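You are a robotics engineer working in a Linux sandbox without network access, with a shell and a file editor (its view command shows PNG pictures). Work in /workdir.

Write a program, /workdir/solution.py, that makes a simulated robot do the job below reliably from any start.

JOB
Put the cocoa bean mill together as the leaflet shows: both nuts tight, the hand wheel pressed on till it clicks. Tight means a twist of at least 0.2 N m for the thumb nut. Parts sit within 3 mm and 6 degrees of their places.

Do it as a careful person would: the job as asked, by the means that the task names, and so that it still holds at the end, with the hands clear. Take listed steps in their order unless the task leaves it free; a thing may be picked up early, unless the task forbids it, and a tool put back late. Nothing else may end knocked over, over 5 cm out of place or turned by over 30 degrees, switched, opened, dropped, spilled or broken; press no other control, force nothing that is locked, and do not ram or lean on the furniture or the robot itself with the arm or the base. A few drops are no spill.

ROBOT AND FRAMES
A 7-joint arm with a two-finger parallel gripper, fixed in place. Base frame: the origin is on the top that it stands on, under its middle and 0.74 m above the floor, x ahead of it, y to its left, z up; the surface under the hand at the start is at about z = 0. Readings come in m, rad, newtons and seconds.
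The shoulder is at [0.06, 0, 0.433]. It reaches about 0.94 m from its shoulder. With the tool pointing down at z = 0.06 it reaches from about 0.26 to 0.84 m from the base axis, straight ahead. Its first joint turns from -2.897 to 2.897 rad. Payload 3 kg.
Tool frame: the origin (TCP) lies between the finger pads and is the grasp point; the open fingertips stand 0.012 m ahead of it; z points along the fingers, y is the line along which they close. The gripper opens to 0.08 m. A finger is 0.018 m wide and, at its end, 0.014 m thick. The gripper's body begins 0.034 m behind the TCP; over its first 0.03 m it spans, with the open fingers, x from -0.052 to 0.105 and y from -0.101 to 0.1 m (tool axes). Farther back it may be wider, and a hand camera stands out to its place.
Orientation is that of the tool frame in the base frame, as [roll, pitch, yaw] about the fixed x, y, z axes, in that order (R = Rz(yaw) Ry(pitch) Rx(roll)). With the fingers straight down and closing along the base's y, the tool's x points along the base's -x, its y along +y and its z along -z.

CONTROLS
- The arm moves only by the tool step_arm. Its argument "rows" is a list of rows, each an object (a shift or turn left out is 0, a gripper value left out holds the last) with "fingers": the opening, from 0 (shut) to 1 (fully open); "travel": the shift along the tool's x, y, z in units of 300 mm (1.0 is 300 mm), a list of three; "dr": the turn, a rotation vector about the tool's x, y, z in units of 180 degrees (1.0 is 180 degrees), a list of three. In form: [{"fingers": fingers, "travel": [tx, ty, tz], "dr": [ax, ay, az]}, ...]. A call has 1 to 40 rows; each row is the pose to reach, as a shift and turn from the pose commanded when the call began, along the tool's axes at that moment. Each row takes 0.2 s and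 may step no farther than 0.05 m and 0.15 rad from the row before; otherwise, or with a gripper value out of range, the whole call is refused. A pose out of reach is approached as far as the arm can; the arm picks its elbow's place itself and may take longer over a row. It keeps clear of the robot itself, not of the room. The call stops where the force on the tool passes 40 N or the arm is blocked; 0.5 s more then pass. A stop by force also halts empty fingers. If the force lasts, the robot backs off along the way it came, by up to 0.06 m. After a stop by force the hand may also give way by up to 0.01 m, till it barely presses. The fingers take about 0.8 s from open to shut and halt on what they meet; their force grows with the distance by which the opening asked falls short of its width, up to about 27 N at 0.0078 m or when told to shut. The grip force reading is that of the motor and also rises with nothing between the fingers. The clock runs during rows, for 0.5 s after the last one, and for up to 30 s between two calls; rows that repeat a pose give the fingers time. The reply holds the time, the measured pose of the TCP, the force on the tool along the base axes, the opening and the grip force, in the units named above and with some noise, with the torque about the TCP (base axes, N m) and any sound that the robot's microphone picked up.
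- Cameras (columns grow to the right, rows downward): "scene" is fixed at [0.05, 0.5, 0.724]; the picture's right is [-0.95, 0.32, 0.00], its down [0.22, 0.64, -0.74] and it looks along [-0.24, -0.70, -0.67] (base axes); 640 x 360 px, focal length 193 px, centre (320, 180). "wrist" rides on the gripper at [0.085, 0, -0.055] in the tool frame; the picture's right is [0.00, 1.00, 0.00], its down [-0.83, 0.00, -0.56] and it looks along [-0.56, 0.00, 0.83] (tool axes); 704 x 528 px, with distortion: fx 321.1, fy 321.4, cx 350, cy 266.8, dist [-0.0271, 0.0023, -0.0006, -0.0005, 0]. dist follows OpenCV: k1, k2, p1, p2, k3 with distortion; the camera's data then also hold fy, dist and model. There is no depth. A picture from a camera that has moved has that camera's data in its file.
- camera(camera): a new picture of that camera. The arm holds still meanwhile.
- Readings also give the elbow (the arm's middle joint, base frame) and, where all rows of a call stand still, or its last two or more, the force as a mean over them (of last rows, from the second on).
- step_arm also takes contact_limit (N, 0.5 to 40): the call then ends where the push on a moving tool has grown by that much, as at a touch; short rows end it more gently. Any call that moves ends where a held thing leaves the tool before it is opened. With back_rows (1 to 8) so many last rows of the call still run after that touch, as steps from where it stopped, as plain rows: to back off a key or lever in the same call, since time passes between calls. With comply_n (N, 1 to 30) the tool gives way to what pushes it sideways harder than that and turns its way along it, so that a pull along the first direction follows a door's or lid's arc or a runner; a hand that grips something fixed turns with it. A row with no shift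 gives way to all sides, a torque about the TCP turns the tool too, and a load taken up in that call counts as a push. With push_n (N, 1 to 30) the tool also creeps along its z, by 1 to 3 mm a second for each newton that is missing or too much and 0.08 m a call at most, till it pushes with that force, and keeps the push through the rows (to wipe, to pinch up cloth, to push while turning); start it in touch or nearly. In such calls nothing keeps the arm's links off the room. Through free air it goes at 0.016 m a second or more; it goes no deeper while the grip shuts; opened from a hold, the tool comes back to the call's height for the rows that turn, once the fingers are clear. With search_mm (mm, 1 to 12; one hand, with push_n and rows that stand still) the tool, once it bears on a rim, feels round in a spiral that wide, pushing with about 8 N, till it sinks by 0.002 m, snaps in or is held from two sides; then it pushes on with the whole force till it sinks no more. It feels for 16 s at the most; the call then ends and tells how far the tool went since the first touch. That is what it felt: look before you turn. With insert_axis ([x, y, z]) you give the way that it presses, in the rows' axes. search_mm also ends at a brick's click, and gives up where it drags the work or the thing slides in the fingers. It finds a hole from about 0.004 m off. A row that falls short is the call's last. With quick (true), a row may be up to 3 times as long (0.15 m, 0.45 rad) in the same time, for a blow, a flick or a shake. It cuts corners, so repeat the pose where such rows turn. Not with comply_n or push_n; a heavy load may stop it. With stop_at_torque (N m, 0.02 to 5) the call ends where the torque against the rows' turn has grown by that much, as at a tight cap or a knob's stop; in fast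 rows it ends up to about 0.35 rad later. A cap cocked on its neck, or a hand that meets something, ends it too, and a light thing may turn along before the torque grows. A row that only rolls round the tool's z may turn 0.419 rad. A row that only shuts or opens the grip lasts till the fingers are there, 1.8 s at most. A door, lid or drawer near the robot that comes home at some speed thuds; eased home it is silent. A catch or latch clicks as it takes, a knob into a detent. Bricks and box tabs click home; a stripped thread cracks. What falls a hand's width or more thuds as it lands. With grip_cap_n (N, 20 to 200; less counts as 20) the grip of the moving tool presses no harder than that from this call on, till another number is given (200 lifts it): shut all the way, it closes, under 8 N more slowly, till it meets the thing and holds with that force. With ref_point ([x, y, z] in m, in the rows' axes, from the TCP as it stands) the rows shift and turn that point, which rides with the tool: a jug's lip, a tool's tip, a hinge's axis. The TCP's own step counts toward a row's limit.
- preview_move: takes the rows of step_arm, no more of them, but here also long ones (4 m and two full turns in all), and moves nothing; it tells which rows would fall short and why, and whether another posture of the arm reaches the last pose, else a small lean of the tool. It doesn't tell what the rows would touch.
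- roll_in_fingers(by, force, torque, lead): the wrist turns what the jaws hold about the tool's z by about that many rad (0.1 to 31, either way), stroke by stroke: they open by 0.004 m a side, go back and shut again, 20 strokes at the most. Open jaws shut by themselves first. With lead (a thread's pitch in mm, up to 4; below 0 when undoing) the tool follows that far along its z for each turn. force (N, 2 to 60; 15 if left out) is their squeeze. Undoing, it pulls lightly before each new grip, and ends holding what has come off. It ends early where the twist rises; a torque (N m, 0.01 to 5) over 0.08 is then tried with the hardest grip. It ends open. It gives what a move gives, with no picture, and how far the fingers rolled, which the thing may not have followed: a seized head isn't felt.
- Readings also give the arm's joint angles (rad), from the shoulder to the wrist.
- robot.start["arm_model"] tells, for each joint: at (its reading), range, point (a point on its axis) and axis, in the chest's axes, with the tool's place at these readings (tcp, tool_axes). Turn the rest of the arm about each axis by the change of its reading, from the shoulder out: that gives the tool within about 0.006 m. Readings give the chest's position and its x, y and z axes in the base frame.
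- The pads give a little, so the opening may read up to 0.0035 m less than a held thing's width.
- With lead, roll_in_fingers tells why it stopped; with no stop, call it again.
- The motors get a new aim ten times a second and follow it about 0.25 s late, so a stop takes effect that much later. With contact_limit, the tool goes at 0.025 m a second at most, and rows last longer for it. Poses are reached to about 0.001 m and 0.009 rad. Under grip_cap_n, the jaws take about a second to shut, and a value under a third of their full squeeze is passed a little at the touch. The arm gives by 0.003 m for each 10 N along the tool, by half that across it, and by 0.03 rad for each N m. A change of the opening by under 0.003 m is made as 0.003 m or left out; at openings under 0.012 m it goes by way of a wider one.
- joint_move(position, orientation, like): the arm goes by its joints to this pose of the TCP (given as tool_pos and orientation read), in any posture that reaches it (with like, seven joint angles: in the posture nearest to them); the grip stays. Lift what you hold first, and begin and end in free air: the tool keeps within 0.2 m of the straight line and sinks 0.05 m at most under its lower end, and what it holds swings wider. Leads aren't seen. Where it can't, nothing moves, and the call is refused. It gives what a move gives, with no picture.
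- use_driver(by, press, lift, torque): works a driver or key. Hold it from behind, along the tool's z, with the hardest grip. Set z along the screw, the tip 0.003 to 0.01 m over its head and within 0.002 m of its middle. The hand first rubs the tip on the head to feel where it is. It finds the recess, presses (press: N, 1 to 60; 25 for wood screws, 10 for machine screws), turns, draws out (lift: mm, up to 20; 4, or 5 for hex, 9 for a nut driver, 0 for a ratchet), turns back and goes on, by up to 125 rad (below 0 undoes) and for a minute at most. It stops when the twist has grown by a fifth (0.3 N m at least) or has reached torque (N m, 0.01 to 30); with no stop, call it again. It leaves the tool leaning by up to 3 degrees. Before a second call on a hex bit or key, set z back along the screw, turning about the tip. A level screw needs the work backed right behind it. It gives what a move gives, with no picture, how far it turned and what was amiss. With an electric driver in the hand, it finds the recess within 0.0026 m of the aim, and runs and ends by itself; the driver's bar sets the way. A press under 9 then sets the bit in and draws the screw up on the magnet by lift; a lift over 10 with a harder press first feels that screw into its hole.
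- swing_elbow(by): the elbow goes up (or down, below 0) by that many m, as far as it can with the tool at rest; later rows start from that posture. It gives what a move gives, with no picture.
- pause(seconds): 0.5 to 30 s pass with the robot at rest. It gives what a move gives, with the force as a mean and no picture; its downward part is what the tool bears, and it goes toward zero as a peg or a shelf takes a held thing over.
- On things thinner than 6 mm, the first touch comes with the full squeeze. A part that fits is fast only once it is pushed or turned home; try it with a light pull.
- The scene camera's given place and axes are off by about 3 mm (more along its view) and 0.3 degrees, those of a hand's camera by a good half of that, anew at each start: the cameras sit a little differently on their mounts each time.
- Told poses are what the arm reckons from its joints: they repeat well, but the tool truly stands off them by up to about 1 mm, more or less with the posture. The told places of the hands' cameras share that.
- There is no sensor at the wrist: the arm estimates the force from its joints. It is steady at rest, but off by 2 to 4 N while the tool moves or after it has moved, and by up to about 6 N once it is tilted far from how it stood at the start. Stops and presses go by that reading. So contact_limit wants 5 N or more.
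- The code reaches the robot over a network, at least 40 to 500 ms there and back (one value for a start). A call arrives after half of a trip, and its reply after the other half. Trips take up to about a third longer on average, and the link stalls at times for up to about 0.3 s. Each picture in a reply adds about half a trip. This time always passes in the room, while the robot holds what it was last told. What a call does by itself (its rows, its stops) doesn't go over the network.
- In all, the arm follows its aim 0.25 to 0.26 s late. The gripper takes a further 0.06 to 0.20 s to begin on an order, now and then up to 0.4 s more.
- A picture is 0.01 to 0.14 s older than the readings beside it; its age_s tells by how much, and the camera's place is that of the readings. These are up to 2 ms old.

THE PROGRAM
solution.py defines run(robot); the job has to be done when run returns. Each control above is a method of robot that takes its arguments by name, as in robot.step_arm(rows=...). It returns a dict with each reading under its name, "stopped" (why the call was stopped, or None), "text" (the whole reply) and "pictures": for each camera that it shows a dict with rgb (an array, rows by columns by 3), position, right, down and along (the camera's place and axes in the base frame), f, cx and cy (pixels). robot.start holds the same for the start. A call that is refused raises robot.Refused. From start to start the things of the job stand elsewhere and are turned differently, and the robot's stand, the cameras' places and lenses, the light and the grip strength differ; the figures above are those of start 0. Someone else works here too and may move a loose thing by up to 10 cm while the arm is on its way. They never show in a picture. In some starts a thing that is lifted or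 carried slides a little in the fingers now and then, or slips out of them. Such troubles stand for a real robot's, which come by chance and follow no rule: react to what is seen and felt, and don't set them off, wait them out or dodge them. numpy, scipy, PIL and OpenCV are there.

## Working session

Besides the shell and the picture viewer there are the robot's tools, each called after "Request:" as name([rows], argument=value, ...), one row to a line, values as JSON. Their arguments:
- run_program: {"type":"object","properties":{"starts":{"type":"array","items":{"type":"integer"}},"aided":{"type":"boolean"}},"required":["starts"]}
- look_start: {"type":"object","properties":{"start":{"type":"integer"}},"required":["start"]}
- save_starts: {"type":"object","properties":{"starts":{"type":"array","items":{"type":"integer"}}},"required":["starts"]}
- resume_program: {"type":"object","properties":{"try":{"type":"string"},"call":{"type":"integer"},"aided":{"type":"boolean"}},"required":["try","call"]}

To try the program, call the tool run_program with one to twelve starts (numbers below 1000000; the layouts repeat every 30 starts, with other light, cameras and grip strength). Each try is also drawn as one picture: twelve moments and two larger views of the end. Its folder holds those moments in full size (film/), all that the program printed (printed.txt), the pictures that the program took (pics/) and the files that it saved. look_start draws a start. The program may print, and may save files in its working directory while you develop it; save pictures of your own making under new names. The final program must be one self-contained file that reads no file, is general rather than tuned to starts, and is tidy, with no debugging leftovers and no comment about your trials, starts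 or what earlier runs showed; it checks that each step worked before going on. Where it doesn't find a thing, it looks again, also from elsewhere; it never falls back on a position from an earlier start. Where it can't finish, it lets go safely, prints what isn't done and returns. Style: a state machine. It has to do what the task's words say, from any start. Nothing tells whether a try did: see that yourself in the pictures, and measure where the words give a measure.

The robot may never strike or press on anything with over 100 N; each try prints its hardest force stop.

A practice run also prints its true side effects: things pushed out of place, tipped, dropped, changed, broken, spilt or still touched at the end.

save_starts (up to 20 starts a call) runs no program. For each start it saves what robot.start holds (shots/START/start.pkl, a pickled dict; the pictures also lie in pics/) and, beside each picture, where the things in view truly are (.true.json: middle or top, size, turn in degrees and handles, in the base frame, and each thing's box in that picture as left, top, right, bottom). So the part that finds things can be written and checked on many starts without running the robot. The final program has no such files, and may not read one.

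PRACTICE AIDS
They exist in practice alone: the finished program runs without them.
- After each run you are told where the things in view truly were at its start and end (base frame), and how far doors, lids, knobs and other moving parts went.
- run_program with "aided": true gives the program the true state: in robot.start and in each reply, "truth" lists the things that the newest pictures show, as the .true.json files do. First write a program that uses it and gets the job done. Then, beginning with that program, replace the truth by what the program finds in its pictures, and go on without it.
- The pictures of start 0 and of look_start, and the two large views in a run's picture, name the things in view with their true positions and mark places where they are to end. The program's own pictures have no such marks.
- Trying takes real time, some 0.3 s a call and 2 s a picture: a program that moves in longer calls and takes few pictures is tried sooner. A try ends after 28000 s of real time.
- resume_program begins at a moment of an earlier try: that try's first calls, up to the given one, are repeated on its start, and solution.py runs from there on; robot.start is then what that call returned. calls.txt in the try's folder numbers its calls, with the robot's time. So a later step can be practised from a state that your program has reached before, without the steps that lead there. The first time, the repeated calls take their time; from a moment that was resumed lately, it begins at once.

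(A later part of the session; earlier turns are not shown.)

```bash
cd /workdir && cat src/d_parts.py src/e_find.py src/i_kinds.py
```

```text
# --------------------------------------------------------------------------
# The mill, in mm. Its own axes: x toward the hand wheel, y to the back, z up
# --------------------------------------------------------------------------

STUD_X, STUD_TOP = 51.0, 110.0
WALL_TOP = 61.8
ROLLER_Y, ROLLER_Z = 18.3, 74.6
THREAD_PITCH, NUT_TORQUE = 1.25 * MM, 0.35


def lying(points):
    """Lays a solid that was built along z along x."""
    return points[:, [2, 0, 1]]


def rounded(half_x, half_y, radius, z):
    a = np.radians([0, 30, 60, 90])
    arc = np.c_[half_x - radius + radius * np.cos(a), half_y - radius + radius * np.sin(a), np.full(4, z)]
    return np.vstack([arc, (arc * (-1, 1, 1))[::-1], arc * (-1, -1, 1), (arc * (1, -1, 1))[::-1]])


FRAME = Shape({
    GREEN: [box(-81.8, 81.8, -56, 56, 0, 5.6), box(-43.2, 43.2, 49.8, 52, 5.6, 40)]
    + mirrored([box(43.2, 58.8, -51.7, 51.7, 5.6, WALL_TOP)]
               + mirrored([box(43.2, 58.8, 33.8, 41, WALL_TOP, 85.8)], 1), 0)
    + mirrored([box(-43.2, 43.2, 36.1, 40.4, 40, 50), box(-43.2, 43.2, 46.9, 52, 40, 50),
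                box(-43.2, 43.2, 36.1, 52, 40, 44)], 1),
    STEEL: mirrored([np.vstack([rod(3.9, WALL_TOP, STUD_TOP - 1.5, STUD_X, 0, 16), ring(3, STUD_TOP, STUD_X, 0, 16)])]
                    + mirrored([rod(5.8, 5.6, 10.8, 71.2, 44.1, 12)], 1), 0)})
BLOCK = Shape({
    BRASS: [box(-8, 8, -33, 33, 0, 7.8), box(-8, 8, -12, 12, 7.8, 18)]
    + mirrored([np.vstack([box(-8, 8, 24.4, 33, 7.8, 15), box(-8, 8, 26.1, 33, 15, 18)[1::2]])], 1)},
    [oblong(4.4, 4.4, 18), oblong(4.4, 4.4, 0)])
BAR = Shape({STEEL: [box(-8, 8, -33, 33, 0, 12)]}, [ring(4.75, 12, sides=20), ring(4.75, 0, sides=20)])
NUT = Shape({BLACK: [rod(13.3, 4, 15), rod(7, 0, 4, sides=20)]}, [ring(4.1, 15, sides=20), ring(4.1, 0, sides=20)])
ROLLER_STEEL = [lying(solid) for solid in [rod(17.8, -24.8, 24.8), rod(5, -60, 60, sides=20)]
                + mirrored([rod(8, 39.5, 41, sides=20)], 2)]
IDLE_ROLLER = Shape({STEEL: ROLLER_STEEL}, rough=1)
DRIVE_ROLLER = Shape({STEEL: ROLLER_STEEL,
                      BRASS: [lying(np.vstack([rod(4, 60, 76.6, sides=20), ring(2.8, 78, sides=20)]))]}, rough=1)
WHEEL = Shape({RED: [np.vstack([rod(28.75, 15.8, 27, sides=48), ring(26.8, 29, sides=48)]), rod(12, 0, 15.8)]},
              [ring(4.1, 0, sides=20)])
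HOPPER = Shape({
    STEEL: mirrored([box(-41.7, 41.7, 42.3, 45, 0, 55.3)], 1)
    + [box(-33, 33, -45, 45, 53.3, 55.3), np.vstack([oblong(25, 12.3, 55.3), oblong(34, 51.3, 100.5)])],
    BLACK: [box(-32.4, 32.4, -5.8, 5.8, 99, 107.2)]},
    [oblong(31, 48, 100.5)])
PAN = Shape({STEEL: [np.vstack([rounded(41.2, 47.8, 3.7, 0), rounded(41.2, 47.8, 3.7, 29.8)])],
             BLACK: [box(-8.6, 8.6, -69.5, -47, 8, 26.3)]}, [rounded(38.8, 45.4, 2.7, 29.8)])
# The hopper and the pan as the hollow things that they are.
HOPPER_WALLS = Boxes.around(
    mirrored([box(-41.7, 41.7, 42.3, 45, 0, 55.3), box(-34, 34, 44, 51.3, 92, 100.5), box(-33, 33, 34, 44, 80, 94)], 1)
    + mirrored([box(30.5, 33.5, -45, 45, 80, 100.5)], 0)
    + [box(-33, 33, -45, 45, 53.3, 55.3), box(-30, 30, -34, 34, 55.3, 80), box(-32.4, 32.4, -5.8, 5.8, 99, 107.2)])
PAN_WALLS = Boxes.around(
    mirrored([box(38.8, 41.2, -47.8, 47.8, 0, 29.8)], 0) + mirrored([box(-41.2, 41.2, 45.4, 47.8, 0, 29.8)], 1)
    + [box(-41.2, 41.2, -47.8, 47.8, 0, 2.4), box(-8.6, 8.6, -69.5, -47, 8, 26.3)])
REST = Shape({
    STEEL: [box(-61.8, 61.8, -50, 50, 0, 6)]
    + mirrored([box(46, 58, -27, 27, 6, 30), box(46, 58, -50, 50, 6, 22)]
               + mirrored([box(46, 58, 39, 50, 6, 30)], 1), 0)})
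LEAFLET = Shape({STEEL: [np.vstack([oblong(210, 96.5, 0), box(-210, 210, 37, 39, 264, 265)])]})


# --------------------------------------------------------------------------
# Finding things that stand on the table
# --------------------------------------------------------------------------

# Each hue's stretch in (log red/green, log green/blue), measured from the table's wood.
HUES = {WOOD: ((-0.09, -0.17), (0.06, 0.1)), STEEL: ((-0.35, -0.5), (-0.27, -0.4)), BRASS: ((-0.2, 0.24), (-0.03, 0.8)),
        RED: ((0.15, -0.43), (0.85, -0.3)), GREEN: ((-0.5, -0.33), (-0.95, -0.15))}


def colour_shares(view):
    """For each pixel, how far it has each of the colours: (rows, columns, 6)."""
    level = np.log(cv2.GaussianBlur(view.rgb.astype(np.float32), (0, 0), 0.8) + 4)
    hue = level[..., :2] - level[..., 1:]
    wooden = (hue[..., 0] > 0.2) & (hue[..., 1] > 0.3) & (hue[..., 1] < 0.75) & view.free
    wood = np.median(level[wooden], 0) if wooden.mean() > 0.02 else np.log([160, 112, 65], dtype=np.float32)
    hue -= wood[:2] - wood[1:]
    shares = np.zeros(hue.shape[:2] + (6,), np.float32)
    for colour, (a, b) in HUES.items():
        along, off = np.subtract(b, a, dtype=np.float32), hue - np.float32(a)
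        off -= np.clip(off @ along / (along @ along), 0, 1)[..., None] * along
        shares[..., colour] = np.exp(-np.linalg.norm(off, axis=2) / 0.03)
    shares /= shares.sum(2, keepdims=True) + 1e-30
    light = level[..., 1] - wood[1]
    shares[..., BLACK] = shares[..., STEEL] * np.clip((0.25 - light) / 0.4, 0, 1)
    shares[..., STEEL] *= np.clip((light + 0.75) / 0.35, 0, 1)
    return shares


def colour_match(shape, pose, view, others):
    """How far the pixels at which a shape should show have its colours, from 0 to 1."""
    corners = np.clip(view.project(apply(pose, shape.corners)), 0, (view.width, view.height))
    pixels = np.stack(np.meshgrid(*np.linspace(corners.min(0), corners.max(0), 30).T), -1).reshape(-1, 2)
    rays = view.rays(pixels)
    casts = [s.cast(apply(inverse(p), view.eye), rays @ p[:3, :3]) for s, p in [(shape, pose), *others]]
    depths, colours = np.array([cast[0] for cast in casts]), casts[0][2]
    own = np.isfinite(depths[0]) & (depths.argmin(0) == 0) & view.shows(pixels)
    columns, rows = pixels[own].astype(int).T
    return colour_shares(view)[rows, columns, colours[own]].mean() if own.any() else 0.0


class Stencil:
    """Spots and edges that a shape shows from above when it lies in a given way."""

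    def __init__(self, shape, lie, turns=2 * np.pi, keep=lambda points: points[:, 2] > -1):
        """`lie` is the shape's pose on the table; it looks the same after every `turns` rad about the vertical."""
        self.lie, self.turns = lie, turns
        corners, back = apply(self.lie, shape.corners), inverse(self.lie)
        low, high = corners.min(0)[:2] - 0.012, corners.max(0)[:2] + 0.012
        grid = np.stack(np.meshgrid(*(np.arange(a, b, 0.002) for a, b in zip(low, high)), [0.0]), -1)[:, :, 0]
        top = np.array([0, 0, 30.0])
        depth, _, colours = shape.cast(apply(back, top), (grid.reshape(-1, 3) - top) @ back[:3, :3].T)
        hit = np.isfinite(depth)
        spots = grid.reshape(-1, 3) + np.where(hit, 1 - depth, 0)[:, None] * top
        outside = cv2.distanceTransform((~hit).reshape(grid.shape[:2]).astype(np.uint8), cv2.DIST_L2, 3).ravel()
        colours = np.where(hit, colours, np.where((outside > 2.2) & (outside < 5), WOOD, -1))
        colours[~keep(spots)] = -1
        main = np.bincount(colours[colours > WOOD]).argmax()
        chosen, weights = [], []
        for colour in np.unique(colours[colours >= 0]):
            own = np.flatnonzero(colours == colour)
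            count = min(len(own), 70 if colour in (WOOD, main) else 15)
            chosen.append(np.random.default_rng(0).choice(own, count, replace=False))
            weights.append(np.full(count, (1.0 if colour in (WOOD, main) else min(0.6, len(own) / 50)) / count))
        chosen, weights = np.concatenate(chosen), np.concatenate(weights)
        self.main, self.spots, self.colours, self.weights = main, spots[chosen], colours[chosen], weights / weights.sum()
        self.radius = np.linalg.norm(self.spots[:, :2], axis=1).max()
        ends, share, _ = shape.edge_samples(apply(back, top + (0.01, 0.02, 0)), self.radius / 14)
        a, b = corners[ends[:, 0]], corners[ends[:, 1]]
        points = a + share[:, None] * (b - a)
        level = (np.abs(unit(b - a)[:, 2]) < 0.9) & keep(points)
        self.edges, self.normals = points[level], np.arctan2(b[level, 0] - a[level, 0], a[level, 1] - b[level, 1])


class Chart:
    """A view laid flat on the table, as colour shares and edge directions."""

    CELL, REACH = 0.002, 1.5

    def __init__(self, view):
        self.view = view
        self.size = int(2 * min(self.REACH * view.eye[2], 0.6) / self.CELL)
        self.origin = view.eye[:2] - self.size * self.CELL / 2
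        axis = np.arange(self.size) * self.CELL
        points = np.stack(np.meshgrid(self.origin[0] + axis, self.origin[1] + axis, [0.0]), -1)[:, :, 0]
        pixels = view.project(points)
        seen = view.shows(pixels) & (unit(points - view.eye) @ view.pose[:3, 2] > 0.55)
        shares = colour_shares(view)
        shares = np.dstack([view.sample(pixels, np.ascontiguousarray(shares[..., i:i + 3])) for i in (0, 3)])
        flat = np.log(view.sample(pixels) + 10)
        dx, dy = (cv2.Sobel(flat, cv2.CV_32F, *order) / 8 for order in ((1, 0), (0, 1)))
        doubled = np.dstack([np.sum(dx * dx - dy * dy, 2), np.sum(2 * dx * dy, 2)])
        doubled /= np.linalg.norm(doubled, axis=2, keepdims=True) + 0.006
        self.layers = np.dstack([shares, cv2.GaussianBlur(doubled, (0, 0), 0.8)]) * seen[..., None]
        self.layers[[0, -1]] = self.layers[:, [0, -1]] = 0

    def cast_down(self, points):
        """The cells on which points appear."""
        eye = self.view.eye
        scale = eye[2] / np.maximum(eye[2] - points[..., 2:], 0.01)
        return (eye[:2] + (points[..., :2] - eye[:2]) * scale - self.origin) / self.CELL

    def without(self, things):
        """A copy in which the given (shape, pose) pairs are blanked."""
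        blank = np.zeros((self.size, self.size), np.uint8)
        for shape, pose in things:
            for piece in shape.pieces:
                cells = self.cast_down(apply(pose, piece))
                cv2.fillConvexPoly(blank, cv2.convexHull(np.round(cells).astype(np.int32)), 1)
        chart = copy.copy(self)
        chart.layers = self.layers.copy()
        chart.layers[blank > 0] = np.eye(8)[WOOD] * 0.7
        return chart

    def cells(self, places, points):
        """Where in the flattened layers points fall when they are put at each of the places (x, y, yaw)."""
        eye = self.view.eye
        scale = (eye[2] / np.maximum(eye[2] - points[:, 2], 0.01) / self.CELL).astype(np.float32)
        weights = np.c_[places[:, :2] - eye[:2], np.cos(places[:, 2]), np.sin(places[:, 2])].astype(np.float32)
        x, y, one, nil = points[:, 0], points[:, 1], np.ones(len(points)), np.zeros(len(points))
        column, row = (np.clip(weights @ (np.float32(terms) * scale) + (self.size / 2 + 0.5), 0, self.size - 1)
                       .astype(np.int32) for terms in ([one, nil, x, -y], [nil, one, y, x]))
        return (row * self.size + column) * 8

    def colour_scores(self, stencil, places, thin=1):
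        weights = np.float32(stencil.weights[::thin] / stencil.weights[::thin].sum())
        return self.layers.take(self.cells(places, stencil.spots[::thin]) + stencil.colours[::thin]) @ weights

    def scores(self, stencil, places):
        """How well the stencil matches at the places, up to about 1."""
        cells, angle = self.cells(places, stencil.edges), np.float32(2 * (stencil.normals + places[:, 2:]))
        edge = self.layers.take(cells + 6) * np.cos(angle) + self.layers.take(cells + 7) * np.sin(angle)
        return 0.65 * self.colour_scores(stencil, places) + 0.6 * edge.mean(1)

    def polish(self, stencil, places, step):
        """The best place near the given ones, which are about a step apart, as (score, pose)."""
        moves = np.array(list(itertools.product((0, -1, 1), repeat=3))) * (step, step, 1.5 * step / stencil.radius)
        scores = self.scores(stencil, places)
        for share in (0.5, 0.25, 0.12):
            places = (places[np.argsort(-scores)[:16], None] + share * moves).reshape(-1, 3)
            scores = self.scores(stencil, places)
        return scores.max(), flat_pose(*places[scores.argmax()]) @ stencil.lie

    def search(self, stencil, count=45):
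        """The likely places for a stencil, as (score, pose)."""
        step = float(np.clip(stencil.radius / 9, 0.003, 0.012))
        axis = np.arange(0, self.size * self.CELL, step)
        places = np.stack(np.meshgrid(self.origin[0] + axis, self.origin[1] + axis, [0.0]), -1).reshape(-1, 3)
        height = stencil.spots[stencil.colours == stencil.main, 2].mean()
        middle = self.cells(places, np.array([[0, 0, height]]))[:, 0] // 8
        for colour, reach, least in ((stencil.main, 0.4, 0.15), (WOOD, 1.2, 0.2)):
            size = 2 * int(reach * stencil.radius / self.CELL) + 1
            keep = cv2.blur(self.layers[..., colour], (size, size)).take(middle) > least
            places, middle = places[keep], middle[keep]
        yaws = np.arange(0, max(stencil.turns, 1e-6), 1.5 * step / stencil.radius)
        places = (places[:, None] + yaws[:, None] * Z_AXIS).reshape(-1, 3)
        found = []
        if len(places):
            batches = np.array_split(places, len(places) // 2000 + 1)
            scores = np.concatenate([self.colour_scores(stencil, batch, thin=2) for batch in batches])
            while len(found) < count and scores.max() > 0.5:
                close = np.linalg.norm(places[:, :2] - places[scores.argmax(), :2], axis=1) < 0.6 * stencil.radius
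                found.append(self.polish(stencil, places[close][np.argsort(-scores[close])[:200]], step))
                scores[close] = 0
        return found


# --------------------------------------------------------------------------
# The kinds of parts, how each is held, and the leaflet's steps
# --------------------------------------------------------------------------

TABLE_GAP = 0.002
LEANS = np.radians(np.arange(-75, 76, 5))

# The room left beside each open finger, and what it costs to make do with that.
SLACKS = ((0.006, 0.0), (0.003, 0.6))


def pointing_down(lean):
    """The tool's attitude as it shuts along y and leans about that line. A lean above 0 raises the camera."""
    return turn(X_AXIS, np.pi) @ turn(Y_AXIS, lean)


def leaning(poses):
    """How far tools lean from pointing straight down, in rad."""
    return np.arccos(np.clip(-poses[..., 2, 2], -1, 1))


class Grasps:
    """Grasps of a part where it lies, all at one opening.

    `works` are the tool's poses, and `helds` the part's poses in the tool's axes once the fingers have shut.
    """

    def __init__(self, works, helds, costs, width, opening):
        self.works, self.helds, self.costs, self.width, self.opening = works, helds, costs, width, opening


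class Hold:
    """A way to hold a part for fitting it, told for the part upright: point, width and `back` in mm, angles in degrees.

    The fingers shut either side of the point along a level line; `back` draws the tool back along its own axis.
    """

    def __init__(self, point, closing, width, lean=0, cost=0.0, back=0.0):
        self.tool = (shift(*np.multiply(point, MM)) @ turn(Z_AXIS, np.radians(closing + 90))
                     @ pointing_down(np.radians(lean)) @ shift(z=-back * MM))
        self.held, self.width, self.cost = inverse(self.tool), width * MM, cost

    def grasps(self, kind, pose):
        works = pose @ kind.twins @ self.tool
        works = works[(leaning(works) < 1.35) & (np.abs(works[:, 2, 1]) < 0.3)]
        helds, costs = np.tile(self.held, (len(works), 1, 1)), self.cost + 1.2 * leaning(works)
        return [Grasps(works, helds, costs + extra, self.width, self.width + 2 * slack)
                for slack, extra in SLACKS if len(works)]


class Pinch:
    """Two opposite faces that serve for moving a part on the table however it lies, as the box between them (mm)."""

    TOOLS = np.array([pointing_down(lean) @ shift(x, 0, z)
                      for lean, x, z in itertools.product(LEANS, (0, -0.005, 0.005), (0, -0.005, -0.009))])

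    def __init__(self, solid, across, cost=0.0):
        low, high = solid.min(0) * MM, solid.max(0) * MM
        self.axis, self.width, self.middle, self.cost = np.eye(3)[across], (high - low)[across], (low + high) / 2, cost
        patch = np.array(list(itertools.product(*np.linspace(low, high, 7).T)))
        self.patch = patch[patch[:, across] == low[across]]

    def frames(self, kind, pose):
        """Axes between the faces with y across them and z upward, each with the part's pose as that twin."""
        twins = pose @ kind.twins
        slopes = np.abs(twins[:, 2, :3] @ self.axis)
        frames = {}
        for twin, sign in itertools.product(twins[slopes < min(0.35, slopes.min() + 0.05)], (1, -1)):
            y = sign * twin[:3, :3] @ self.axis
            x = unit(np.cross(y, Z_AXIS))
            frame = transform(apply(twin, self.middle), np.c_[x, y, np.cross(x, y)])
            frames[tuple(np.round(frame.ravel(), 4) + 0.0)] = frame, twin
        return np.reshape(list(frames.values()), (-1, 2, 1, 4, 4)).transpose(1, 0, 2, 3, 4)

    def grasps(self, kind, pose, aside):
        """Fingers that shut at a skew to the faces, or `aside` of their middle, draw the part into line."""
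        frames, twins = self.frames(kind, pose)
        square = (frames @ self.TOOLS).reshape(-1, 4, 4)
        back = np.repeat(np.linalg.inv(twins), len(self.TOOLS), 1).reshape(-1, 4, 4)
        skews = np.radians((0, -15, 15, -30, 30) if kind.axis is None else (0,))
        for skew, (slack, extra) in itertools.product(skews if len(frames) else (), SLACKS):
            opening = self.width / np.cos(skew) + 0.018 * np.tan(abs(skew)) + 2 * (slack + abs(aside))
            if opening > WIDEST:
                continue
            body = gripper(opening)
            works = (frames @ turn(Z_AXIS, skew) @ shift(y=aside) @ self.TOOLS).reshape(-1, 4, 4)
            lifts = np.maximum(0, TABLE_GAP - body.lowest(works))[:, None] * Z_AXIS
            works, helds = displaced(works, lifts), np.linalg.inv(back @ displaced(square, lifts))
            x, _, z = (helds[:, :3, :3] @ self.patch.T + helds[:, :3, 3:]).transpose(1, 0, 2)
            cover = np.mean((np.abs(x) < 0.0078) & (z > -0.007) & (z < 0.0108), 1)
            good = cover > 0.25
            if good.any():
                good[good] = kind.walls.clearance(body, back[good] @ works[good]) > MM
            if good.any():
                costs = (self.cost + extra + 1.7 * abs(skew) + 2 * (1 - cover) + 2 * leaning(works)
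                         + 20 * np.linalg.norm(helds[:, :3, :3] @ self.middle + helds[:, :3, 3], axis=1))
                yield Grasps(works[good], helds[good], costs[good], self.width, opening)


def about(axis, count):
    return [turn(axis, 2 * np.pi * i / count) for i in range(count)]


class Kind:
    """`twins` are the turns that leave a part as it looks, and `axis` is the one about which it is round."""

    def __init__(self, name, shape, twins, holds=(), pinches=(), axis=None, walls=None):
        self.name, self.shape, self.twins, self.axis = name, shape, np.array(twins), axis
        self.holds, self.pinches = sorted(holds, key=lambda hold: hold.cost), pinches
        self.walls = shape.boxes if walls is None else walls
        hull = ConvexHull(shape.corners - shape.centre)
        planes = np.unique(np.round(hull.equations, 6), axis=0)
        self.tips, self.faces = shape.corners[hull.vertices], planes[:, :3] / -planes[:, 3:]

    def settled(self, ups):
        """What points up once the part has toppled from attitudes in which the given directions of it point up.

        It falls on to the face that the plumb line from its centre passes through, again and again.
        """
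        following = np.argmax(self.faces @ self.faces.T, 1)
        for _ in range(3):
            following = following[following]
        return -unit(self.faces)[following[np.argmin(ups @ self.faces.T, -1)]]

    def tilt(self, ups):
        """How far the part is from upright when the given directions of it point up."""
        return np.arccos(np.clip(np.max(ups @ self.twins[:, 2, :3].T, -1), -1, 1))

    def at_rest(self, pose):
        """The pose in which the part ends on the table when it is let go at a pose."""
        lie = righting(pose[:3, :3] @ self.settled(pose[2, :3])) @ transform(rot=pose[:3, :3]) @ shift(*-self.shape.centre)
        return shift(*apply(pose, self.shape.centre)[:2], -apply(lie, self.tips)[:, 2].min()) @ lie

    def stencil_for(self, up):
        lie = righting(up) @ shift(*-self.shape.centre)
        alike = np.sum(self.twins[:, :3, :3] @ up @ up > 0.999) if self.axis is None else 1
        turns = 0.0 if self.axis is not None and abs(self.axis @ up) > 0.99 else 2 * np.pi / alike
        return Stencil(self.shape, shift(z=-apply(lie, self.tips)[:, 2].min()) @ lie, turns)

    def stencils(self):
        """One for each way in which the part is likely to come to rest, upright first."""
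        ends = self.settled(unit(np.random.default_rng(0).normal(size=(2000, 3))))
        if self.axis is Z_AXIS:
            ends = np.c_[np.zeros(len(ends)), np.hypot(ends[:, 0], ends[:, 1]), ends[:, 2]]
        ups, up = [], Z_AXIS
        while len(ends):
            alike = np.max(ends @ (self.twins[:, :3, :3] @ up).T, 1) > 0.997
            if not ups or alike.sum() > 25:
                ups.append(up)
            ends = ends[~alike]
            up = ends[0] if len(ends) else None
        return [self.stencil_for(up) for up in ups]

    def nearest_twin(self, goal, pose):
        """The pose nearest to `pose` in which the part looks as it does at `goal`."""
        twins = goal @ self.twins
        best = twins[np.argmax(np.einsum('nab,ab->n', twins[:, :3, :3], pose[:3, :3]))]
        if self.axis is not None:
            best = best @ turn(self.axis, rotvec_of(inverse(best) @ pose) @ self.axis)
        return best


def oblong_pinches(height):
    """For a bearing block or a clamp bar."""
    return ([Pinch(box(-8, 8, -8, 8, 0, height), across) for across in (0, 2)]
            + [Pinch(box(-7, 7, -33, 33, 0, min(height, 15)), 1), Pinch(box(-8, 8, 20, 33, 0, height), 0, 0.8),
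               Pinch(box(-8, 8, 26, 33, 0, height), 2, 0.8)])


def leaning_holds(point, closing, width, leans=(-10, 10, -20, 20, 30), cost=0.0):
    return [Hold(point, closing, width, lean, cost + 0.02 * abs(lean)) for lean in leans]


HALF_TURN = about(Z_AXIS, 2)
ROLLS = about(X_AXIS, 72)
BAR_FLIPS = [shift(z=0.006) @ flip @ shift(z=-0.006) for flip in about(X_AXIS, 2)]
ROLLER_PINCHES = [Pinch(box(-8, 8, -17.8, 17.8, -2, 2), 1)]

BLOCKS = Kind('bearing block', BLOCK, HALF_TURN, leaning_holds((0, 0, 18), 0, 16, (0, -10, 10, -20, 20, 30)),
              oblong_pinches(18))
BARS = Kind('clamp bar', BAR, [a @ b for a in BAR_FLIPS for b in HALF_TURN],
            [Hold((0, 0, 15.5), 0, 16)] + leaning_holds((0, 0, 17.3), 0, 16, cost=0.3), oblong_pinches(12))
NUTS = Kind('thumb nut', NUT, about(Z_AXIS, 36), [Hold((0, 0, 16.5), 0, 26.6)],
            [Pinch(box(-13.3, 13.3, 0, 0, 4, 15), 0)], Z_AXIS)
DRIVE = Kind('drive roller', DRIVE_ROLLER, ROLLS, [Hold((0, 0, 0), closing, 49.6, back=21.5) for closing in (0, 180)],
             ROLLER_PINCHES, X_AXIS)
IDLE = Kind('idle roller', IDLE_ROLLER, [a @ b for a in ROLLS for b in HALF_TURN], [Hold((0, 0, 0), 0, 49.6, back=21.5)],
            ROLLER_PINCHES, X_AXIS)
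WHEELS = Kind('hand wheel', WHEEL, about(Z_AXIS, 24),
              [Hold((0, 0, 22), 0, 57.5, lean, cost) for lean, cost in ((30, 0), (45, 0), (15, 0.4), (0, 1.5), (-20, 2.5))]
              + [Hold((0, 0, 25), 0, 57.5, 53, 0.3, back=3), Hold((0, 0, 28.7), 0, 57.5, 60, 0.6, back=5.5)],
              [Pinch(box(-28.75, 28.75, 0, 0, 16, 27), 0), Pinch(box(-12, 12, 0, 0, 0, 12), 0, 0.3),
               Pinch(box(-6, 6, 17, 27, 15.8, 29), 2, 0.8)], Z_AXIS)
HOPPERS = Kind('bean hopper', HOPPER, HALF_TURN,
               leaning_holds((0, 0, 105), 90, 11.6, (0, -10, 10, -20, 20, -30, 30, -45, 45)),
               [Pinch(box(x - 7, x + 7, -5.8, 5.8, 99, 107.2), 1, abs(x) / 25) for x in (0, 20)]
               + [Pinch(box(-33.5, 33.5, y - 7, y + 7, 94, 100.5), 0, 1.5) for y in (0, 38)]
               + [Pinch(box(x - 7, x + 7, 42.3, 45, z, z + 14), 1, 1.0)
                  for x, z in ((0, 0), (-34, 0), (34, 0), (-34, 25), (34, 25))], walls=HOPPER_WALLS)
PANS = Kind('nib pan', PAN, [np.eye(4)], [Hold((0, -62.5, 19.5), 180, 17.2, lean) for lean in (-10, 0, -20)],
            [Pinch(box(-8.6, 8.6, -69.5, -55, 8, 26.3), across) for across in (0, 2)]
            + [Pinch(box(x - 1.2, x + 1.2, y - 7, y + 7, 17, 29.8), 0, 1.0) for x in (-40, 40) for y in (-25, 0, 25)]
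            + [Pinch(box(x - 7, x + 7, y - 1.2, y + 1.2, 17, 29.8), 1, 1.0) for x in (-25, 25) for y in (-46.6, 46.6)],
            walls=PAN_WALLS)
RESTS = Kind('roller rest', REST, HALF_TURN)
MILLS = Kind('frame', FRAME, HALF_TURN)


class Step:
    """A part and its seat in the mill's axes (mm).

    The part goes in against `way`, carried `raised` over its seat. It first meets the mill `entry` out from the
    seat. The fingers bring it up to `short` from there, or `slack` more. `aiming` and `securing` name the states
    that come before and after that.
    """

    def __init__(self, name, kind, seat, way, entry, short=0, slack=3, raised=0, rot=None,
                 aiming='line_up', securing='release'):
        self.name, self.kind, self.way, self.aiming, self.securing = name, kind, way, aiming, securing
        self.entry, self.short, self.slack = entry * MM, short * MM, slack * MM
        self.seat = transform(np.multiply(seat, MM), rot)
        self.aim = shift(z=raised * MM) @ self.seat
        self.tries = 0


def leaflet_steps():
    def on_studs(name, kind, level, **options):
        return [Step('%s %s' % (side, name), kind, (x, 0, level), Z_AXIS, STUD_TOP - level, **options)
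                for side, x in (('left', -STUD_X), ('right', STUD_X))]

    return (on_studs('bearing block', BLOCKS, WALL_TOP, slack=20)
            + [Step('drive roller', DRIVE, (0, -ROLLER_Y, ROLLER_Z), Z_AXIS, 12),
               Step('idle roller', IDLE, (0, ROLLER_Y, ROLLER_Z), Z_AXIS, 12)]
            + on_studs('clamp bar', BARS, WALL_TOP + 18, slack=14)
            + on_studs('thumb nut', NUTS, WALL_TOP + 30, short=8, securing='tighten')
            + [Step('hand wheel', WHEELS, (64, -ROLLER_Y, ROLLER_Z), X_AXIS, 17, slack=20, securing='press_on',
                    rot=rotation(Y_AXIS * np.pi / 2)),
               Step('bean hopper', HOPPERS, (0, 0, 44), Z_AXIS, 43),
               Step('nib pan', PANS, (0, 1, 5.6), -Y_AXIS, 106, short=58, slack=6, raised=2.5,
                    aiming='level', securing='leave_halfway')])
```

```bash
cd /workdir && cat src/f_kin.py src/g_body.py src/j_room.py src/k_plan.py
```

```text
# --------------------------------------------------------------------------
# The arm's kinematics (all functions take many postures at once)
# --------------------------------------------------------------------------

class Kinematics:
    """The arm's chain, worked back to the posture in which all joints read zero."""

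    JOINT_MARGIN = 0.05
    LEAST_ELBOW = 0.53
    MOST_ELBOW = 2.98
    HAND_LENGTH, WRIST_REACH = 0.207, 0.807

    def __init__(self, start):
        model = start['arm_model']
        points = np.array(model['point']) + start['chest position']
        axes = unit(model['axis'])
        tool = transform(np.add(model['tcp'], start['chest position']), np.array(model['tool_axes']).T)
        for i in reversed(range(7)):
            undo = shift(*points[i]) @ turn(axes[i], -model['at'][i]) @ shift(*-points[i])
            tool = undo @ tool
            points[i + 1:], axes[i + 1:] = apply(undo, points[i + 1:]), axes[i + 1:] @ undo[:3, :3].T
        u, _, vt = np.linalg.svd(tool[:3, :3])
        self.tool = transform(tool[:3, 3], u @ vt)
        self.points, self.axes, self.shoulder = points, axes, points[0]
        self.skew = np.array([np.cross(np.eye(3), a) for a in axes])
        self.low, self.high = np.array(model['range']).T + np.array([[1], [-1]]) * self.JOINT_MARGIN
        self.low[3], self.high[3] = self.LEAST_ELBOW, self.MOST_ELBOW

    def links(self, q):
        """How each of the seven links has moved from the zero posture: (n, 7, 4, 4)."""
        q = np.atleast_2d(q)[:, :, None, None]
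        rot = np.eye(3) + np.sin(q) * self.skew + (1 - np.cos(q)) * (self.skew @ self.skew)
        moves = np.zeros(rot.shape[:2] + (4, 4))
        moves[..., :3, :3], moves[..., 3, 3] = rot, 1
        moves[..., :3, 3] = self.points - np.einsum('njab,jb->nja', rot, self.points)
        for i in range(1, 7):
            moves[:, i] = moves[:, i - 1] @ moves[:, i]
        return moves

    def forward(self, q):
        return self.links(q)[:, 6] @ self.tool

    def awkwardness(self, q):
        """Least with the elbow up, the forearm unrolled and all joints far from their ends."""
        room = np.minimum(q - self.low, self.high - q)
        return 0.6 * q[..., 2] ** 2 + 0.08 * q[..., 4] ** 2 + np.sum(np.maximum(0, 1 - room / 0.35) ** 2, -1)

    def solve(self, goals, seeds, rounds=40, relax=True):
        """Damped least squares from the seeds; gives the postures and which of them reach their goals."""
        q = np.array(seeds, float)
        for n in range(rounds + 1):
            links = self.links(q)
            tool = links[:, 6] @ self.tool
            off = Rotation.from_matrix(goals[:, :3, :3] @ tool[:, :3, :3].transpose(0, 2, 1)).as_rotvec()
            error = np.c_[goals[:, :3, 3] - tool[:, :3, 3], 0.25 * off]
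            if n == rounds:
                return q, np.linalg.norm(error, axis=1) < 0.3 * MM
            axes = np.einsum('njab,jb->nja', links[..., :3, :3], self.axes)
            points = np.einsum('njab,jb->nja', links[..., :3, :3], self.points) + links[..., :3, 3]
            jac = np.concatenate([np.cross(axes, tool[:, None, :3, 3] - points), 0.25 * axes], 2)
            wish = np.zeros_like(q)
            if relax and n < rounds - 8:
                wish = np.maximum(0, 1 - (q - self.low) / 0.35) - np.maximum(0, 1 - (self.high - q) / 0.35)
                wish = 0.15 * wish - q * (0, 0, 0.15, 0, 0.02, 0, 0)
            for _ in range(2):
                rest = error - np.einsum('njk,nj->nk', jac, wish)
                gram = jac.transpose(0, 2, 1) @ jac + np.eye(6) * (1e-5 + 0.02 * np.sum(error ** 2, 1))[:, None, None]
                step = wish + (jac @ np.linalg.solve(gram, rest[..., None]))[..., 0]
                pinned = ((q <= self.low) & (step < 0)) | ((q >= self.high) & (step > 0))
                if not pinned.any():
                    break
                jac, wish = jac * ~pinned[..., None], wish * ~pinned
            step /= np.maximum(1, np.abs(step).max(1, keepdims=True) / 0.4)
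            q = np.clip(q + step, self.low, self.high)

    def wrists(self, goals):
        """From the shoulder to the wrist, for poses of the tool."""
        return goals[:, :3, 3] - self.HAND_LENGTH * goals[:, :3, 2] - self.shoulder

    def may_reach(self, goals):
        return np.linalg.norm(self.wrists(goals), axis=1) < self.WRIST_REACH

    def postures(self, goals):
        """Several postures for each goal: (n, k, 7), and which of them reach it."""
        goals = np.asarray(goals)
        wrist = self.wrists(goals)
        seeds = np.tile([0, 0.3, 0, 2.0, 0, 0.8, 0], (len(goals), 6, 1))
        seeds[..., 0] = np.arctan2(wrist[:, 1], wrist[:, 0])[:, None]
        far = np.clip((np.linalg.norm(wrist, axis=1) - 0.55) / 0.2, 0, 1)[:, None]
        seeds[..., 1], seeds[..., 3] = 0.3 + 1.1 * far, 2.0 - 1.1 * far
        seeds[..., 4] = 0, 0, 1.3, 1.3, -1.3, -1.3
        seeds[..., 6] = -2.4, 0.8, -2.9, 0.0, -1.6, 1.3
        q, reached = self.solve(np.repeat(goals, 6, 0), seeds.reshape(-1, 7))
        reached &= np.abs(q[:, 2]) < 1.3
        return q.reshape(-1, 6, 7), reached.reshape(-1, 6)


# --------------------------------------------------------------------------
# The robot's own body, in mm
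# --------------------------------------------------------------------------

WIDEST = 0.08
RELEASE_SLACK = 0.0025

# The gripper without its fingers, in the tool's axes, with 3 mm to spare.
HAND = Boxes.around([box(-24, 24, -105, 105, -55, -31.5), box(-34, 34, -106, 106, -108, -55),
                     box(-56, -29, -20, 20, -80, -38), box(63, 110, -19, 19, -83, -42),
                     box(25, 75, -11, 11, -99, -59), box(-25, 25, -97, 103, -159, -105)])

# Balls round the arm's links at the zero posture: link, x, y, z, radius.
ARM_BALLS = np.array([
    (2, 60, 0, 620, 70), (2, 70, 0, 700, 75), (3, 142, 45, 749, 75), (3, 142, -45, 749, 75), (3, 70, 0, 830, 75),
    (4, 60, 0, 900, 65), (4, 60, 45, 975, 55), (4, 60, 75, 1055, 50), (4, 60, 72, 1133, 68),
    (5, 60, 0, 1133, 62), (5, 16, 0, 1128, 62), (5, -28, 0, 1115, 60), (5, -28, 0, 1165, 54),
    (6, -28, 0, 1205, 54)], float)

# The stand's plate, foot and pole, and the arm's column, in the base frame.
STAND = Shape({BLACK: [box(-202, 148, -131, 216, 67, 101.5), box(-115, 115, -80, 80, 0, 66),
                       box(-80, 80, -115, 115, 0, 66), box(-205, -135, 135, 205, 100, 1400),
                       box(-95, 135, -95, 95, 100, 330)]})


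def fingers(opening):
    inner = opening / MM / 2
    return mirrored([box(-9, 9, inner, inner + 14.5, -7, 12), box(-10.5, 10.5, inner + 3, inner + 26.5, -34, -7)], 1)


def gripper(opening, load=None):
    """The boxes of the hand, its fingers and what they hold."""
    return Boxes.joined([HAND, Boxes.around(fingers(opening))] + ([] if load is None else [load]))


def finger_outlines(opening):
    """The convex pieces of both fingers as they look in a picture."""
    def level(z, inner, outer, half):
        return box(-half, half, opening / MM / 2 + inner, opening / MM / 2 + outer, z, z)
    pieces = [np.vstack([level(12.5, -0.3, 12.5, 9.3), level(-6.5, -0.3, 15, 9.3)]),
              np.vstack([level(-5, 4, 15.5, 9.5), level(-24, 10, 27, 11), level(-36, 10, 27, 11)]),
              np.vstack([level(-24, 8, 27, 11), level(-45, -2, 27, 11)])]
    return [piece * MM for piece in mirrored(pieces, 1)]




# --------------------------------------------------------------------------
# What is known of the table
# --------------------------------------------------------------------------

def slab(top):
    return Boxes.around([box(-3000, 3000, -3000, 3000, -300, top / MM)])


# The table's far corner, the walls and the floor (the mill's axes): neither the hand nor the search goes there.
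OUT_OF_BOUNDS = Shape({BLACK: [box(470, 725, 240, 440, 0, 120), box(-2000, 2000, 437, 900, 0, 2000),
                               box(722, 1200, -2000, 2000, 0, 2000), box(-2000, 2000, -2000, -398, -2, -1),
                               box(-2000, -715, -2000, 2000, -2, -1)]})
LEAFLET_BOXES = Boxes.joined([
    Boxes.around([box(-213, 213, 0, 80, 0, 300)]).moved(shift(y=-0.0985) @ turn(X_AXIS, -0.47)),
    Boxes.around([box(-213, 213, 15, 100, 0, 268), box(-213, 213, -30, 15, 0, 120)])])

# The room that the hand needs to bring the wheel and the pan to the mill.
LANES = Boxes.around([box(60, 240, -70, 40, 0, 100), box(-40, 40, -200, -50, 0, 100)])

# The slots of the roller rest, in its axes.
REST_SLOTS = [turn(Z_AXIS, yaw) @ shift(0, y, 0.027) for yaw in (0, np.pi) for y in (-0.033, 0.033)]


class Thing:
    def __init__(self, kind, pose):
        self.kind, self.pose = kind, pose

    @property
    def middle(self):
        return apply(self.pose, self.kind.shape.centre)


class Room:
    """The mill's frame, the leaflet, the parts that are on the mill, the things that lie loose, and bare table."""

    def __init__(self):
        self.mill = self.leaflet = None
        self.fitted, self.loose = [], []
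        self.bare = np.zeros((0, 3))

    def of_kind(self, kind):
        return [thing for thing in self.loose if thing.kind is kind]

    def mill_solids(self):
        return [(FRAME, self.mill)] + [(t.kind.shape, t.pose) for t in self.fitted]

    def solids(self, without=None):
        """All that can hide things in a picture, as (shape, pose)."""
        return (self.mill_solids() + [(t.kind.shape, t.pose) for t in self.loose if t is not without]
                + [(STAND, np.eye(4)), (OUT_OF_BOUNDS, self.mill), (LEAFLET, self.leaflet)])

    def hides(self, point, eyes):
        """For each eye, whether something stands between it and the point."""
        return np.any([shape.cast(apply(inverse(pose), point), (eyes - point) @ pose[:3, :3])[0] < 1
                       for shape, pose in self.solids()], 0)

    def obstacles(self, without=(), level=0.0, mill=True):
        """What the arm has to keep clear of, with all below a level. An unseen leaflet could be anywhere."""
        if self.leaflet is None:
            return Boxes.joined([STAND.boxes, slab(LEAFLET.high[2])])
        things = [thing for thing in self.loose + self.fitted * mill if thing not in without]
        fixed = [slab(level), STAND.boxes, OUT_OF_BOUNDS.boxes.moved(self.mill), LEAFLET_BOXES.moved(self.leaflet)]
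        return Boxes.joined(fixed + [FRAME.boxes.moved(self.mill)] * mill
                            + [t.kind.shape.boxes.moved(t.pose) for t in things])


class Finder:
    """Finds things in a set of pictures. `known` is what else is there, as (shape, pose)."""

    LEAFLET_FOOT = shift(y=0.0965)

    def __init__(self, views):
        self.views = [view for view in views if view is not None]
        self.charts = [Chart(view) for view in self.views]

    def matches(self, kind, stencil, known, count):
        """Things where a stencil matches, each with its score, the best first."""
        found = [match for chart in self.charts for match in chart.without(known).search(stencil, count)]
        return [(score, Thing(kind, pose)) for score, pose in sorted(found, key=lambda match: -match[0])]

    def upright(self, kind, known, count=1, least=0.72):
        """Up to `count` poses of upright things of a kind, the best first."""
        poses = []
        for score, thing in self.matches(kind, kind.stencils[0], known, 45):
            fresh = all(gap(thing.pose, other)[0] > 0.018 for other in poses)
            if score > least and fresh and len(poses) < count:
                fit = fit_shape(kind.shape, thing.pose, self.views, reaches=(3, 2, 2), others=known)
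                if fit.score > 0.3:
                    poses.append(fit.pose)
        return poses

    def leads(self, kind, known):
        """Points at which a thing of a kind may be lying in one way or another, the likeliest first."""
        found = [match for stencil in kind.stencils for match in self.matches(kind, stencil, known, 12)]
        points = []
        for score, thing in sorted(found, key=lambda match: -match[0]):
            if score > 0.62 and all(np.linalg.norm(thing.middle - point) > kind.shape.radius for point in points):
                points.append(thing.middle)
        return points

    def identify(self, kind, near, known):
        """The pose of a thing near a point, by the way of lying that close pictures bear out best; or None."""
        fits = []
        for stencil in kind.stencils:
            things = [thing for _, thing in self.matches(kind, stencil, known, 12)
                      if np.linalg.norm(thing.middle - near) < kind.shape.radius + 0.02]
            for thing, quarter in itertools.product(things[:2], range(int(np.ceil(stencil.turns / 1.58)) or 1)):
                axes = shift(*thing.middle)
                seed = axes @ turn(Z_AXIS, quarter * np.pi / 2) @ inverse(axes) @ thing.pose
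                fits.append(fit_shape(kind.shape, seed, self.views, FLAT, (7, 4, 2.5, 1.5), known, axes))
        best = max(fits, key=Fit.evidence, default=None)
        return best.pose if best is not None and best.score > 0.4 else None

    def bare_table(self, mill):
        """Points round the mill at which the pictures show nothing but wood."""
        points = apply(mill, list(itertools.product(np.arange(-0.5, 0.51, 0.02), np.arange(-0.3, 0.15, 0.02), [0])))
        wood = [cv2.blur(chart.layers[..., WOOD], (41, 41)).take(chart.cells(np.zeros((1, 3)), points)[0] // 8)
                for chart in self.charts]
        return points[np.max(wood + [np.zeros(len(points))], 0) > 0.88]

    def leaflet(self, mill):
        """The leaflet, which faces one of the mill's long sides, or None."""
        stencil = Stencil(LEAFLET, self.LEAFLET_FOOT, keep=lambda points: points[:, 1] < 0.03)
        grid = itertools.product((0, np.pi), np.arange(-0.2, 0.2, 0.02), np.arange(0.13, 0.31, 0.012),
                                 np.arange(-0.3, 0.3, 0.05))
        poses = [mill @ turn(Z_AXIS, side) @ flat_pose(x, y, yaw) for side, x, y, yaw in grid]
        places = np.array([place_of(pose) for pose in poses])
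        known = [(FRAME, mill), (STAND, np.eye(4))]
        score, pose = max((chart.without(known).polish(stencil, places, 0.02) for chart in self.charts),
                          key=lambda match: match[0])
        return pose if score > 0.7 else None

    def on_rest(self, kind, rest, known):
        """Like upright, for a roller in one of the rest's slots. Its brass tip tells the drive roller."""
        def brass(slot):
            tip = np.c_[np.linspace(0.064, 0.074, 6), np.zeros(6), np.full(6, slot[2, 3] + 0.002)]
            return max((chart.layers.take(chart.cells(np.array([place_of(slot)]), tip) + BRASS).mean()
                        for chart in self.charts), default=0)

        slots = [rest @ slot for slot in REST_SLOTS]
        slots = [slot for slot in slots if all(gap(slot, pose)[0] > 0.02 for _, pose in known)]
        if kind is DRIVE:
            slots = [slot for slot in sorted(slots, key=brass)[-1:] if brass(slot) > 0.2]
        fits = [fit_shape(kind.shape, slot, self.views, (0.002, 0.001, 0, 0, 0, 0.01), (3, 2, 2), known, axes=slot)
                for slot in slots]
        return [fit.pose for fit in sorted(fits, key=lambda fit: fit.score)[-1:] if fit.score > 0.35]


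# --------------------------------------------------------------------------
# Choosing how to take a part and where to bring it
# --------------------------------------------------------------------------

PARKING_SLACK = 0.004
LEANING_TOOLS = np.array([pointing_down(lean) for lean in LEANS])


def releases(kind, helds, width):
    """For each way of holding a part and each of LEANS: the tool's height for setting it down, and the cost.

    A part that does not end upright costs most; it also costs to let it topple or fall the last bit.
    """
    parts = LEANING_TOOLS @ helds[:, None]
    ups = parts[..., 2, :3]
    part_depth = -np.min(ups @ kind.tips.T, -1) - parts[..., 2, 3]
    hand_depth = TABLE_GAP - gripper(width + 2 * PARKING_SLACK).lowest(LEANING_TOOLS)
    drop, ends = np.maximum(0, hand_depth - part_depth), kind.settled(ups)
    tilt, fall = kind.tilt(ends), np.arccos(np.clip(np.sum(ends * ups, -1), -1, 1))
    lie = maximum_filter1d(np.where(tilt < 0.1, 0, 4 + 2 * tilt), 5, mode='nearest')
    return part_depth + drop, np.where(drop < 0.015, lie + 150 * drop + fall + 0.6 * np.abs(LEANS), np.inf)


class Plan:
    """A thing to move: the Reach for taking it, how the fingers then hold it, and the Reach for putting it down."""

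    def __init__(self, thing, grasps, take):
        self.thing, self.take, self.put, self.to_mill, self.setbacks = thing, take, None, False, 0
        self.held, self.width, self.opening = grasps.helds[take.index], grasps.width, grasps.opening


class Chooser:
    """Weighs the grasps of a part by how well the arm gets to them, on the table and at the mill."""

    HOVER = 0.03
    NO_TABLE = -1.0
    ASIDES = (0.0, 0.011, 0.022)

    def __init__(self, arm, room):
        self.arm, self.room = arm, room
        self.spoilt = []

    def misgivings(self, works):
        """What it costs to try working poses that are like ones that have failed."""
        return sum(3.0 * (np.linalg.norm((works - pose)[:, :3] * (0.02, 0.02, 0.02, 1), axis=(1, 2)) < 0.008)
                   for pose in self.spoilt)

    def taking(self, thing, groups, without=()):
        """The best Plan for taking a thing by any of the groups of grasps, from above or along the fingers; or None."""
        without, boxes, best = [thing, *without], thing.kind.shape.boxes, None
        obstacles, around = self.room.obstacles(without), self.room.obstacles(without, self.NO_TABLE)
        least = min(around.clearance(boxes, thing.pose[None])[0] - MM, 2 * MM)
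        for grasps in groups:
            planner = Planner(self.arm, gripper(grasps.opening), obstacles)
            load = Load(boxes, np.broadcast_to(thing.pose, grasps.works.shape), around, least)
            for leads, extra in ((Z_AXIS, 0.0), (-grasps.works[:, :3, 2], 1.0)):
                costs = grasps.costs + extra + self.misgivings(grasps.works)
                costs[costs > (np.inf if best is None else best.take.cost - 0.5)] = np.inf
                take = planner.reach(grasps.works, costs, self.HOVER * leads, load, 1.5 * MM)
                if take is not None and (best is None or take.cost < best.take.cost):
                    best = Plan(thing, grasps, take)
        return best

    def fitting(self, step, thing, hold, without=()):
        """The best Reach for fitting a part in a hold, or None."""
        room, without = self.room, [thing, *without]
        way = room.mill[:3, :3] @ step.way
        parts = shift(*(step.short * way)) @ room.mill @ step.aim @ step.kind.twins
        works = parts @ hold.tool
        costs = np.where(leaning(works) < 1.65, 0.6 * leaning(works), np.inf) + self.misgivings(works)
        load = Load(step.kind.shape.boxes, parts, room.obstacles(without, self.NO_TABLE, False), MM)
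        planner = Planner(self.arm, gripper(hold.width + 2 * RELEASE_SLACK), room.obstacles(without))
        return planner.reach(works, costs, (step.entry - step.short + 0.012) * way, load, 0.3 * MM)

    def pushing(self, step, thing):
        """The best Reach for pushing a part home by its near end with an edge of the shut fingers, or None."""
        end = self.room.mill @ step.seat @ shift(0, step.kind.shape.low[1], 0.013)
        works, costs = [], []
        for tilt, quarter in itertools.product(np.radians(np.arange(15, 76, 1.5)), range(4)):
            tool = turn(X_AXIS, tilt) @ turn(Z_AXIS, quarter * np.pi / 2) @ pointing_down(0)
            tips = apply(tool, oblong(9, 13, 12) * MM)
            works.append(end @ shift(*-tips[np.argsort(tips[:, 1])[2:]].mean(0)) @ tool)
            costs.append(abs(tilt - 0.4) + (quarter % 2 == 0))
        works, obstacles = np.array(works), self.room.obstacles([thing])
        lead = (step.short + step.slack + 0.003) * self.room.mill[:3, :3] @ step.way
        load = Load(Boxes.around(fingers(0)), works, obstacles, MM)
        return Planner(self.arm, gripper(0), obstacles).reach(works, np.array(costs), lead, load, 0.3 * MM)

    def free_spots(self, thing, count=5):
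        """Places on bare table, at an easy reach and well away from all else, each with its cost."""
        spots, around = self.room.bare, self.room.obstacles([thing], self.NO_TABLE)
        room = Boxes.joined([around, LANES.moved(self.room.mill)]).distances(spots + 0.06 * Z_AXIS).min(1)
        cost = (25 * np.maximum(0, 0.14 - room) + 30 * (np.linalg.norm(spots, axis=1) - 0.52) ** 2
                + 2 * np.linalg.norm(spots - thing.middle, axis=1))
        cost[around.distances(spots).min(1) < thing.kind.shape.radius + 0.015] = np.inf
        for _ in range(count):
            if np.isfinite(cost).any():
                spot = spots[cost.argmin()]
                yield spot, cost.min()
                cost[np.linalg.norm(spots - spot, axis=1) < 0.07] = np.inf

    def parking(self, thing, held, width, holds=()):
        """The best Reach for setting a held part down, or None. If it ends upright, one of the holds gets at it."""
        kind, works, costs = thing.kind, [], []
        (heights,), (prices,) = releases(kind, held[None], width)
        for (spot, cost), yaw, i in itertools.product(self.free_spots(thing), np.arange(16) * np.pi / 8,
                                                      np.flatnonzero(prices < prices.min() + 2)):
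            tool = flat_pose(0, 0, yaw, heights[i]) @ LEANING_TOOLS[i]
            works.append(shift(*(spot - apply(tool @ held, kind.shape.centre))[:2]) @ tool)
            costs.append(cost + 2 * prices[i])
        works, costs = np.reshape(works, (-1, 4, 4)), np.array(costs)
        planner = Planner(self.arm, gripper(min(WIDEST, width + 2 * PARKING_SLACK)), self.room.obstacles([thing]))
        load = Load(kind.shape.boxes, works @ held, self.room.obstacles([thing], self.NO_TABLE), 0.005)
        for _ in range(10):
            put = planner.reach(works, costs, self.HOVER * Z_AXIS, load, MM)
            if put is None:
                return None
            after = Thing(kind, kind.at_rest(put.work @ held))
            if (not holds or kind.tilt(after.pose[2, :3]) > 0.1
                    or any(self.taking(after, hold.grasps(kind, after.pose), [thing]) for hold in holds[:2])):
                return put
            costs[np.abs(works[:, :3, 1] - put.work[:3, 1]).max(1) < 0.01] = np.inf
        return None

    @staticmethod
    def pinches(thing, aside):
        """The groups of grasps for moving a thing, with the cost of setting it down again added."""
        for pinch, offset in itertools.product(thing.kind.pinches, {aside, -aside}):
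            for grasps in pinch.grasps(thing.kind, thing.pose, offset):
                helds, index = np.unique(np.round(grasps.helds, 4) + 0.0, axis=0, return_inverse=True)
                grasps.costs = grasps.costs + 2 * releases(thing.kind, helds, grasps.width)[1].min(1)[index.ravel()]
                yield grasps

    def moving(self, thing, holds=()):
        """The best Plan for bringing a thing to a better place on the table or nearer to upright, or None."""
        for aside in self.ASIDES:
            plan = self.taking(thing, self.pinches(thing, aside))
            if plan is not None:
                plan.put = self.parking(thing, plan.held, plan.width, holds)
                if plan.put is not None:
                    return plan
        return None

    def usable_holds(self, step, thing, without=()):
        """The holds in which a part can be brought to its seat."""
        return (hold for hold in step.kind.holds if self.fitting(step, thing, hold, without) is not None)

    def direct(self, step):
        """The best Plan for taking a step's part straight to its seat, or None."""
        best, best_cost = None, np.inf
        for hold, thing in itertools.product(step.kind.holds, self.room.of_kind(step.kind)):
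            plan = self.taking(thing, hold.grasps(thing.kind, thing.pose)) if hold.cost + 0.5 < best_cost else None
            if plan is not None and plan.take.cost < best_cost:
                plan.put, plan.to_mill = self.fitting(step, thing, hold), True
                if plan.put is not None and plan.take.cost + plan.put.cost < best_cost:
                    best, best_cost = plan, plan.take.cost + plan.put.cost
        return best

    def detour(self, step):
        """The best Plan for taking a step's part to a better place, or None."""
        holds = {thing: list(self.usable_holds(step, thing)) for thing in self.room.of_kind(step.kind)}
        plans = [self.moving(thing, holds[thing]) for thing in holds if holds[thing]]
        return min(filter(None, plans), key=lambda plan: plan.take.cost, default=None)

    def clearing(self, step):
        """A Plan for taking away a part that keeps the hand from a step's part or from its seat, or None."""
        for thing in self.room.of_kind(step.kind):
            groups = [grasps for aside in self.ASIDES for grasps in self.pinches(thing, aside)]

            def is_free(without):
                return (any(self.usable_holds(step, thing, without))
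                        and any(self.taking(thing, [grasps], without) for grasps in groups))

            blocking = [t for t in self.room.loose if t is not thing and t.kind not in (RESTS, DRIVE, IDLE)]
            blocking.sort(key=lambda t: -t.kind.shape.radius)
            if is_free(blocking):
                for other in list(blocking):
                    if is_free([t for t in blocking if t is not other]):
                        blocking.remove(other)
                plan = next(filter(None, map(self.moving, blocking)), None)
                if plan is not None:
                    return plan
        return None
```

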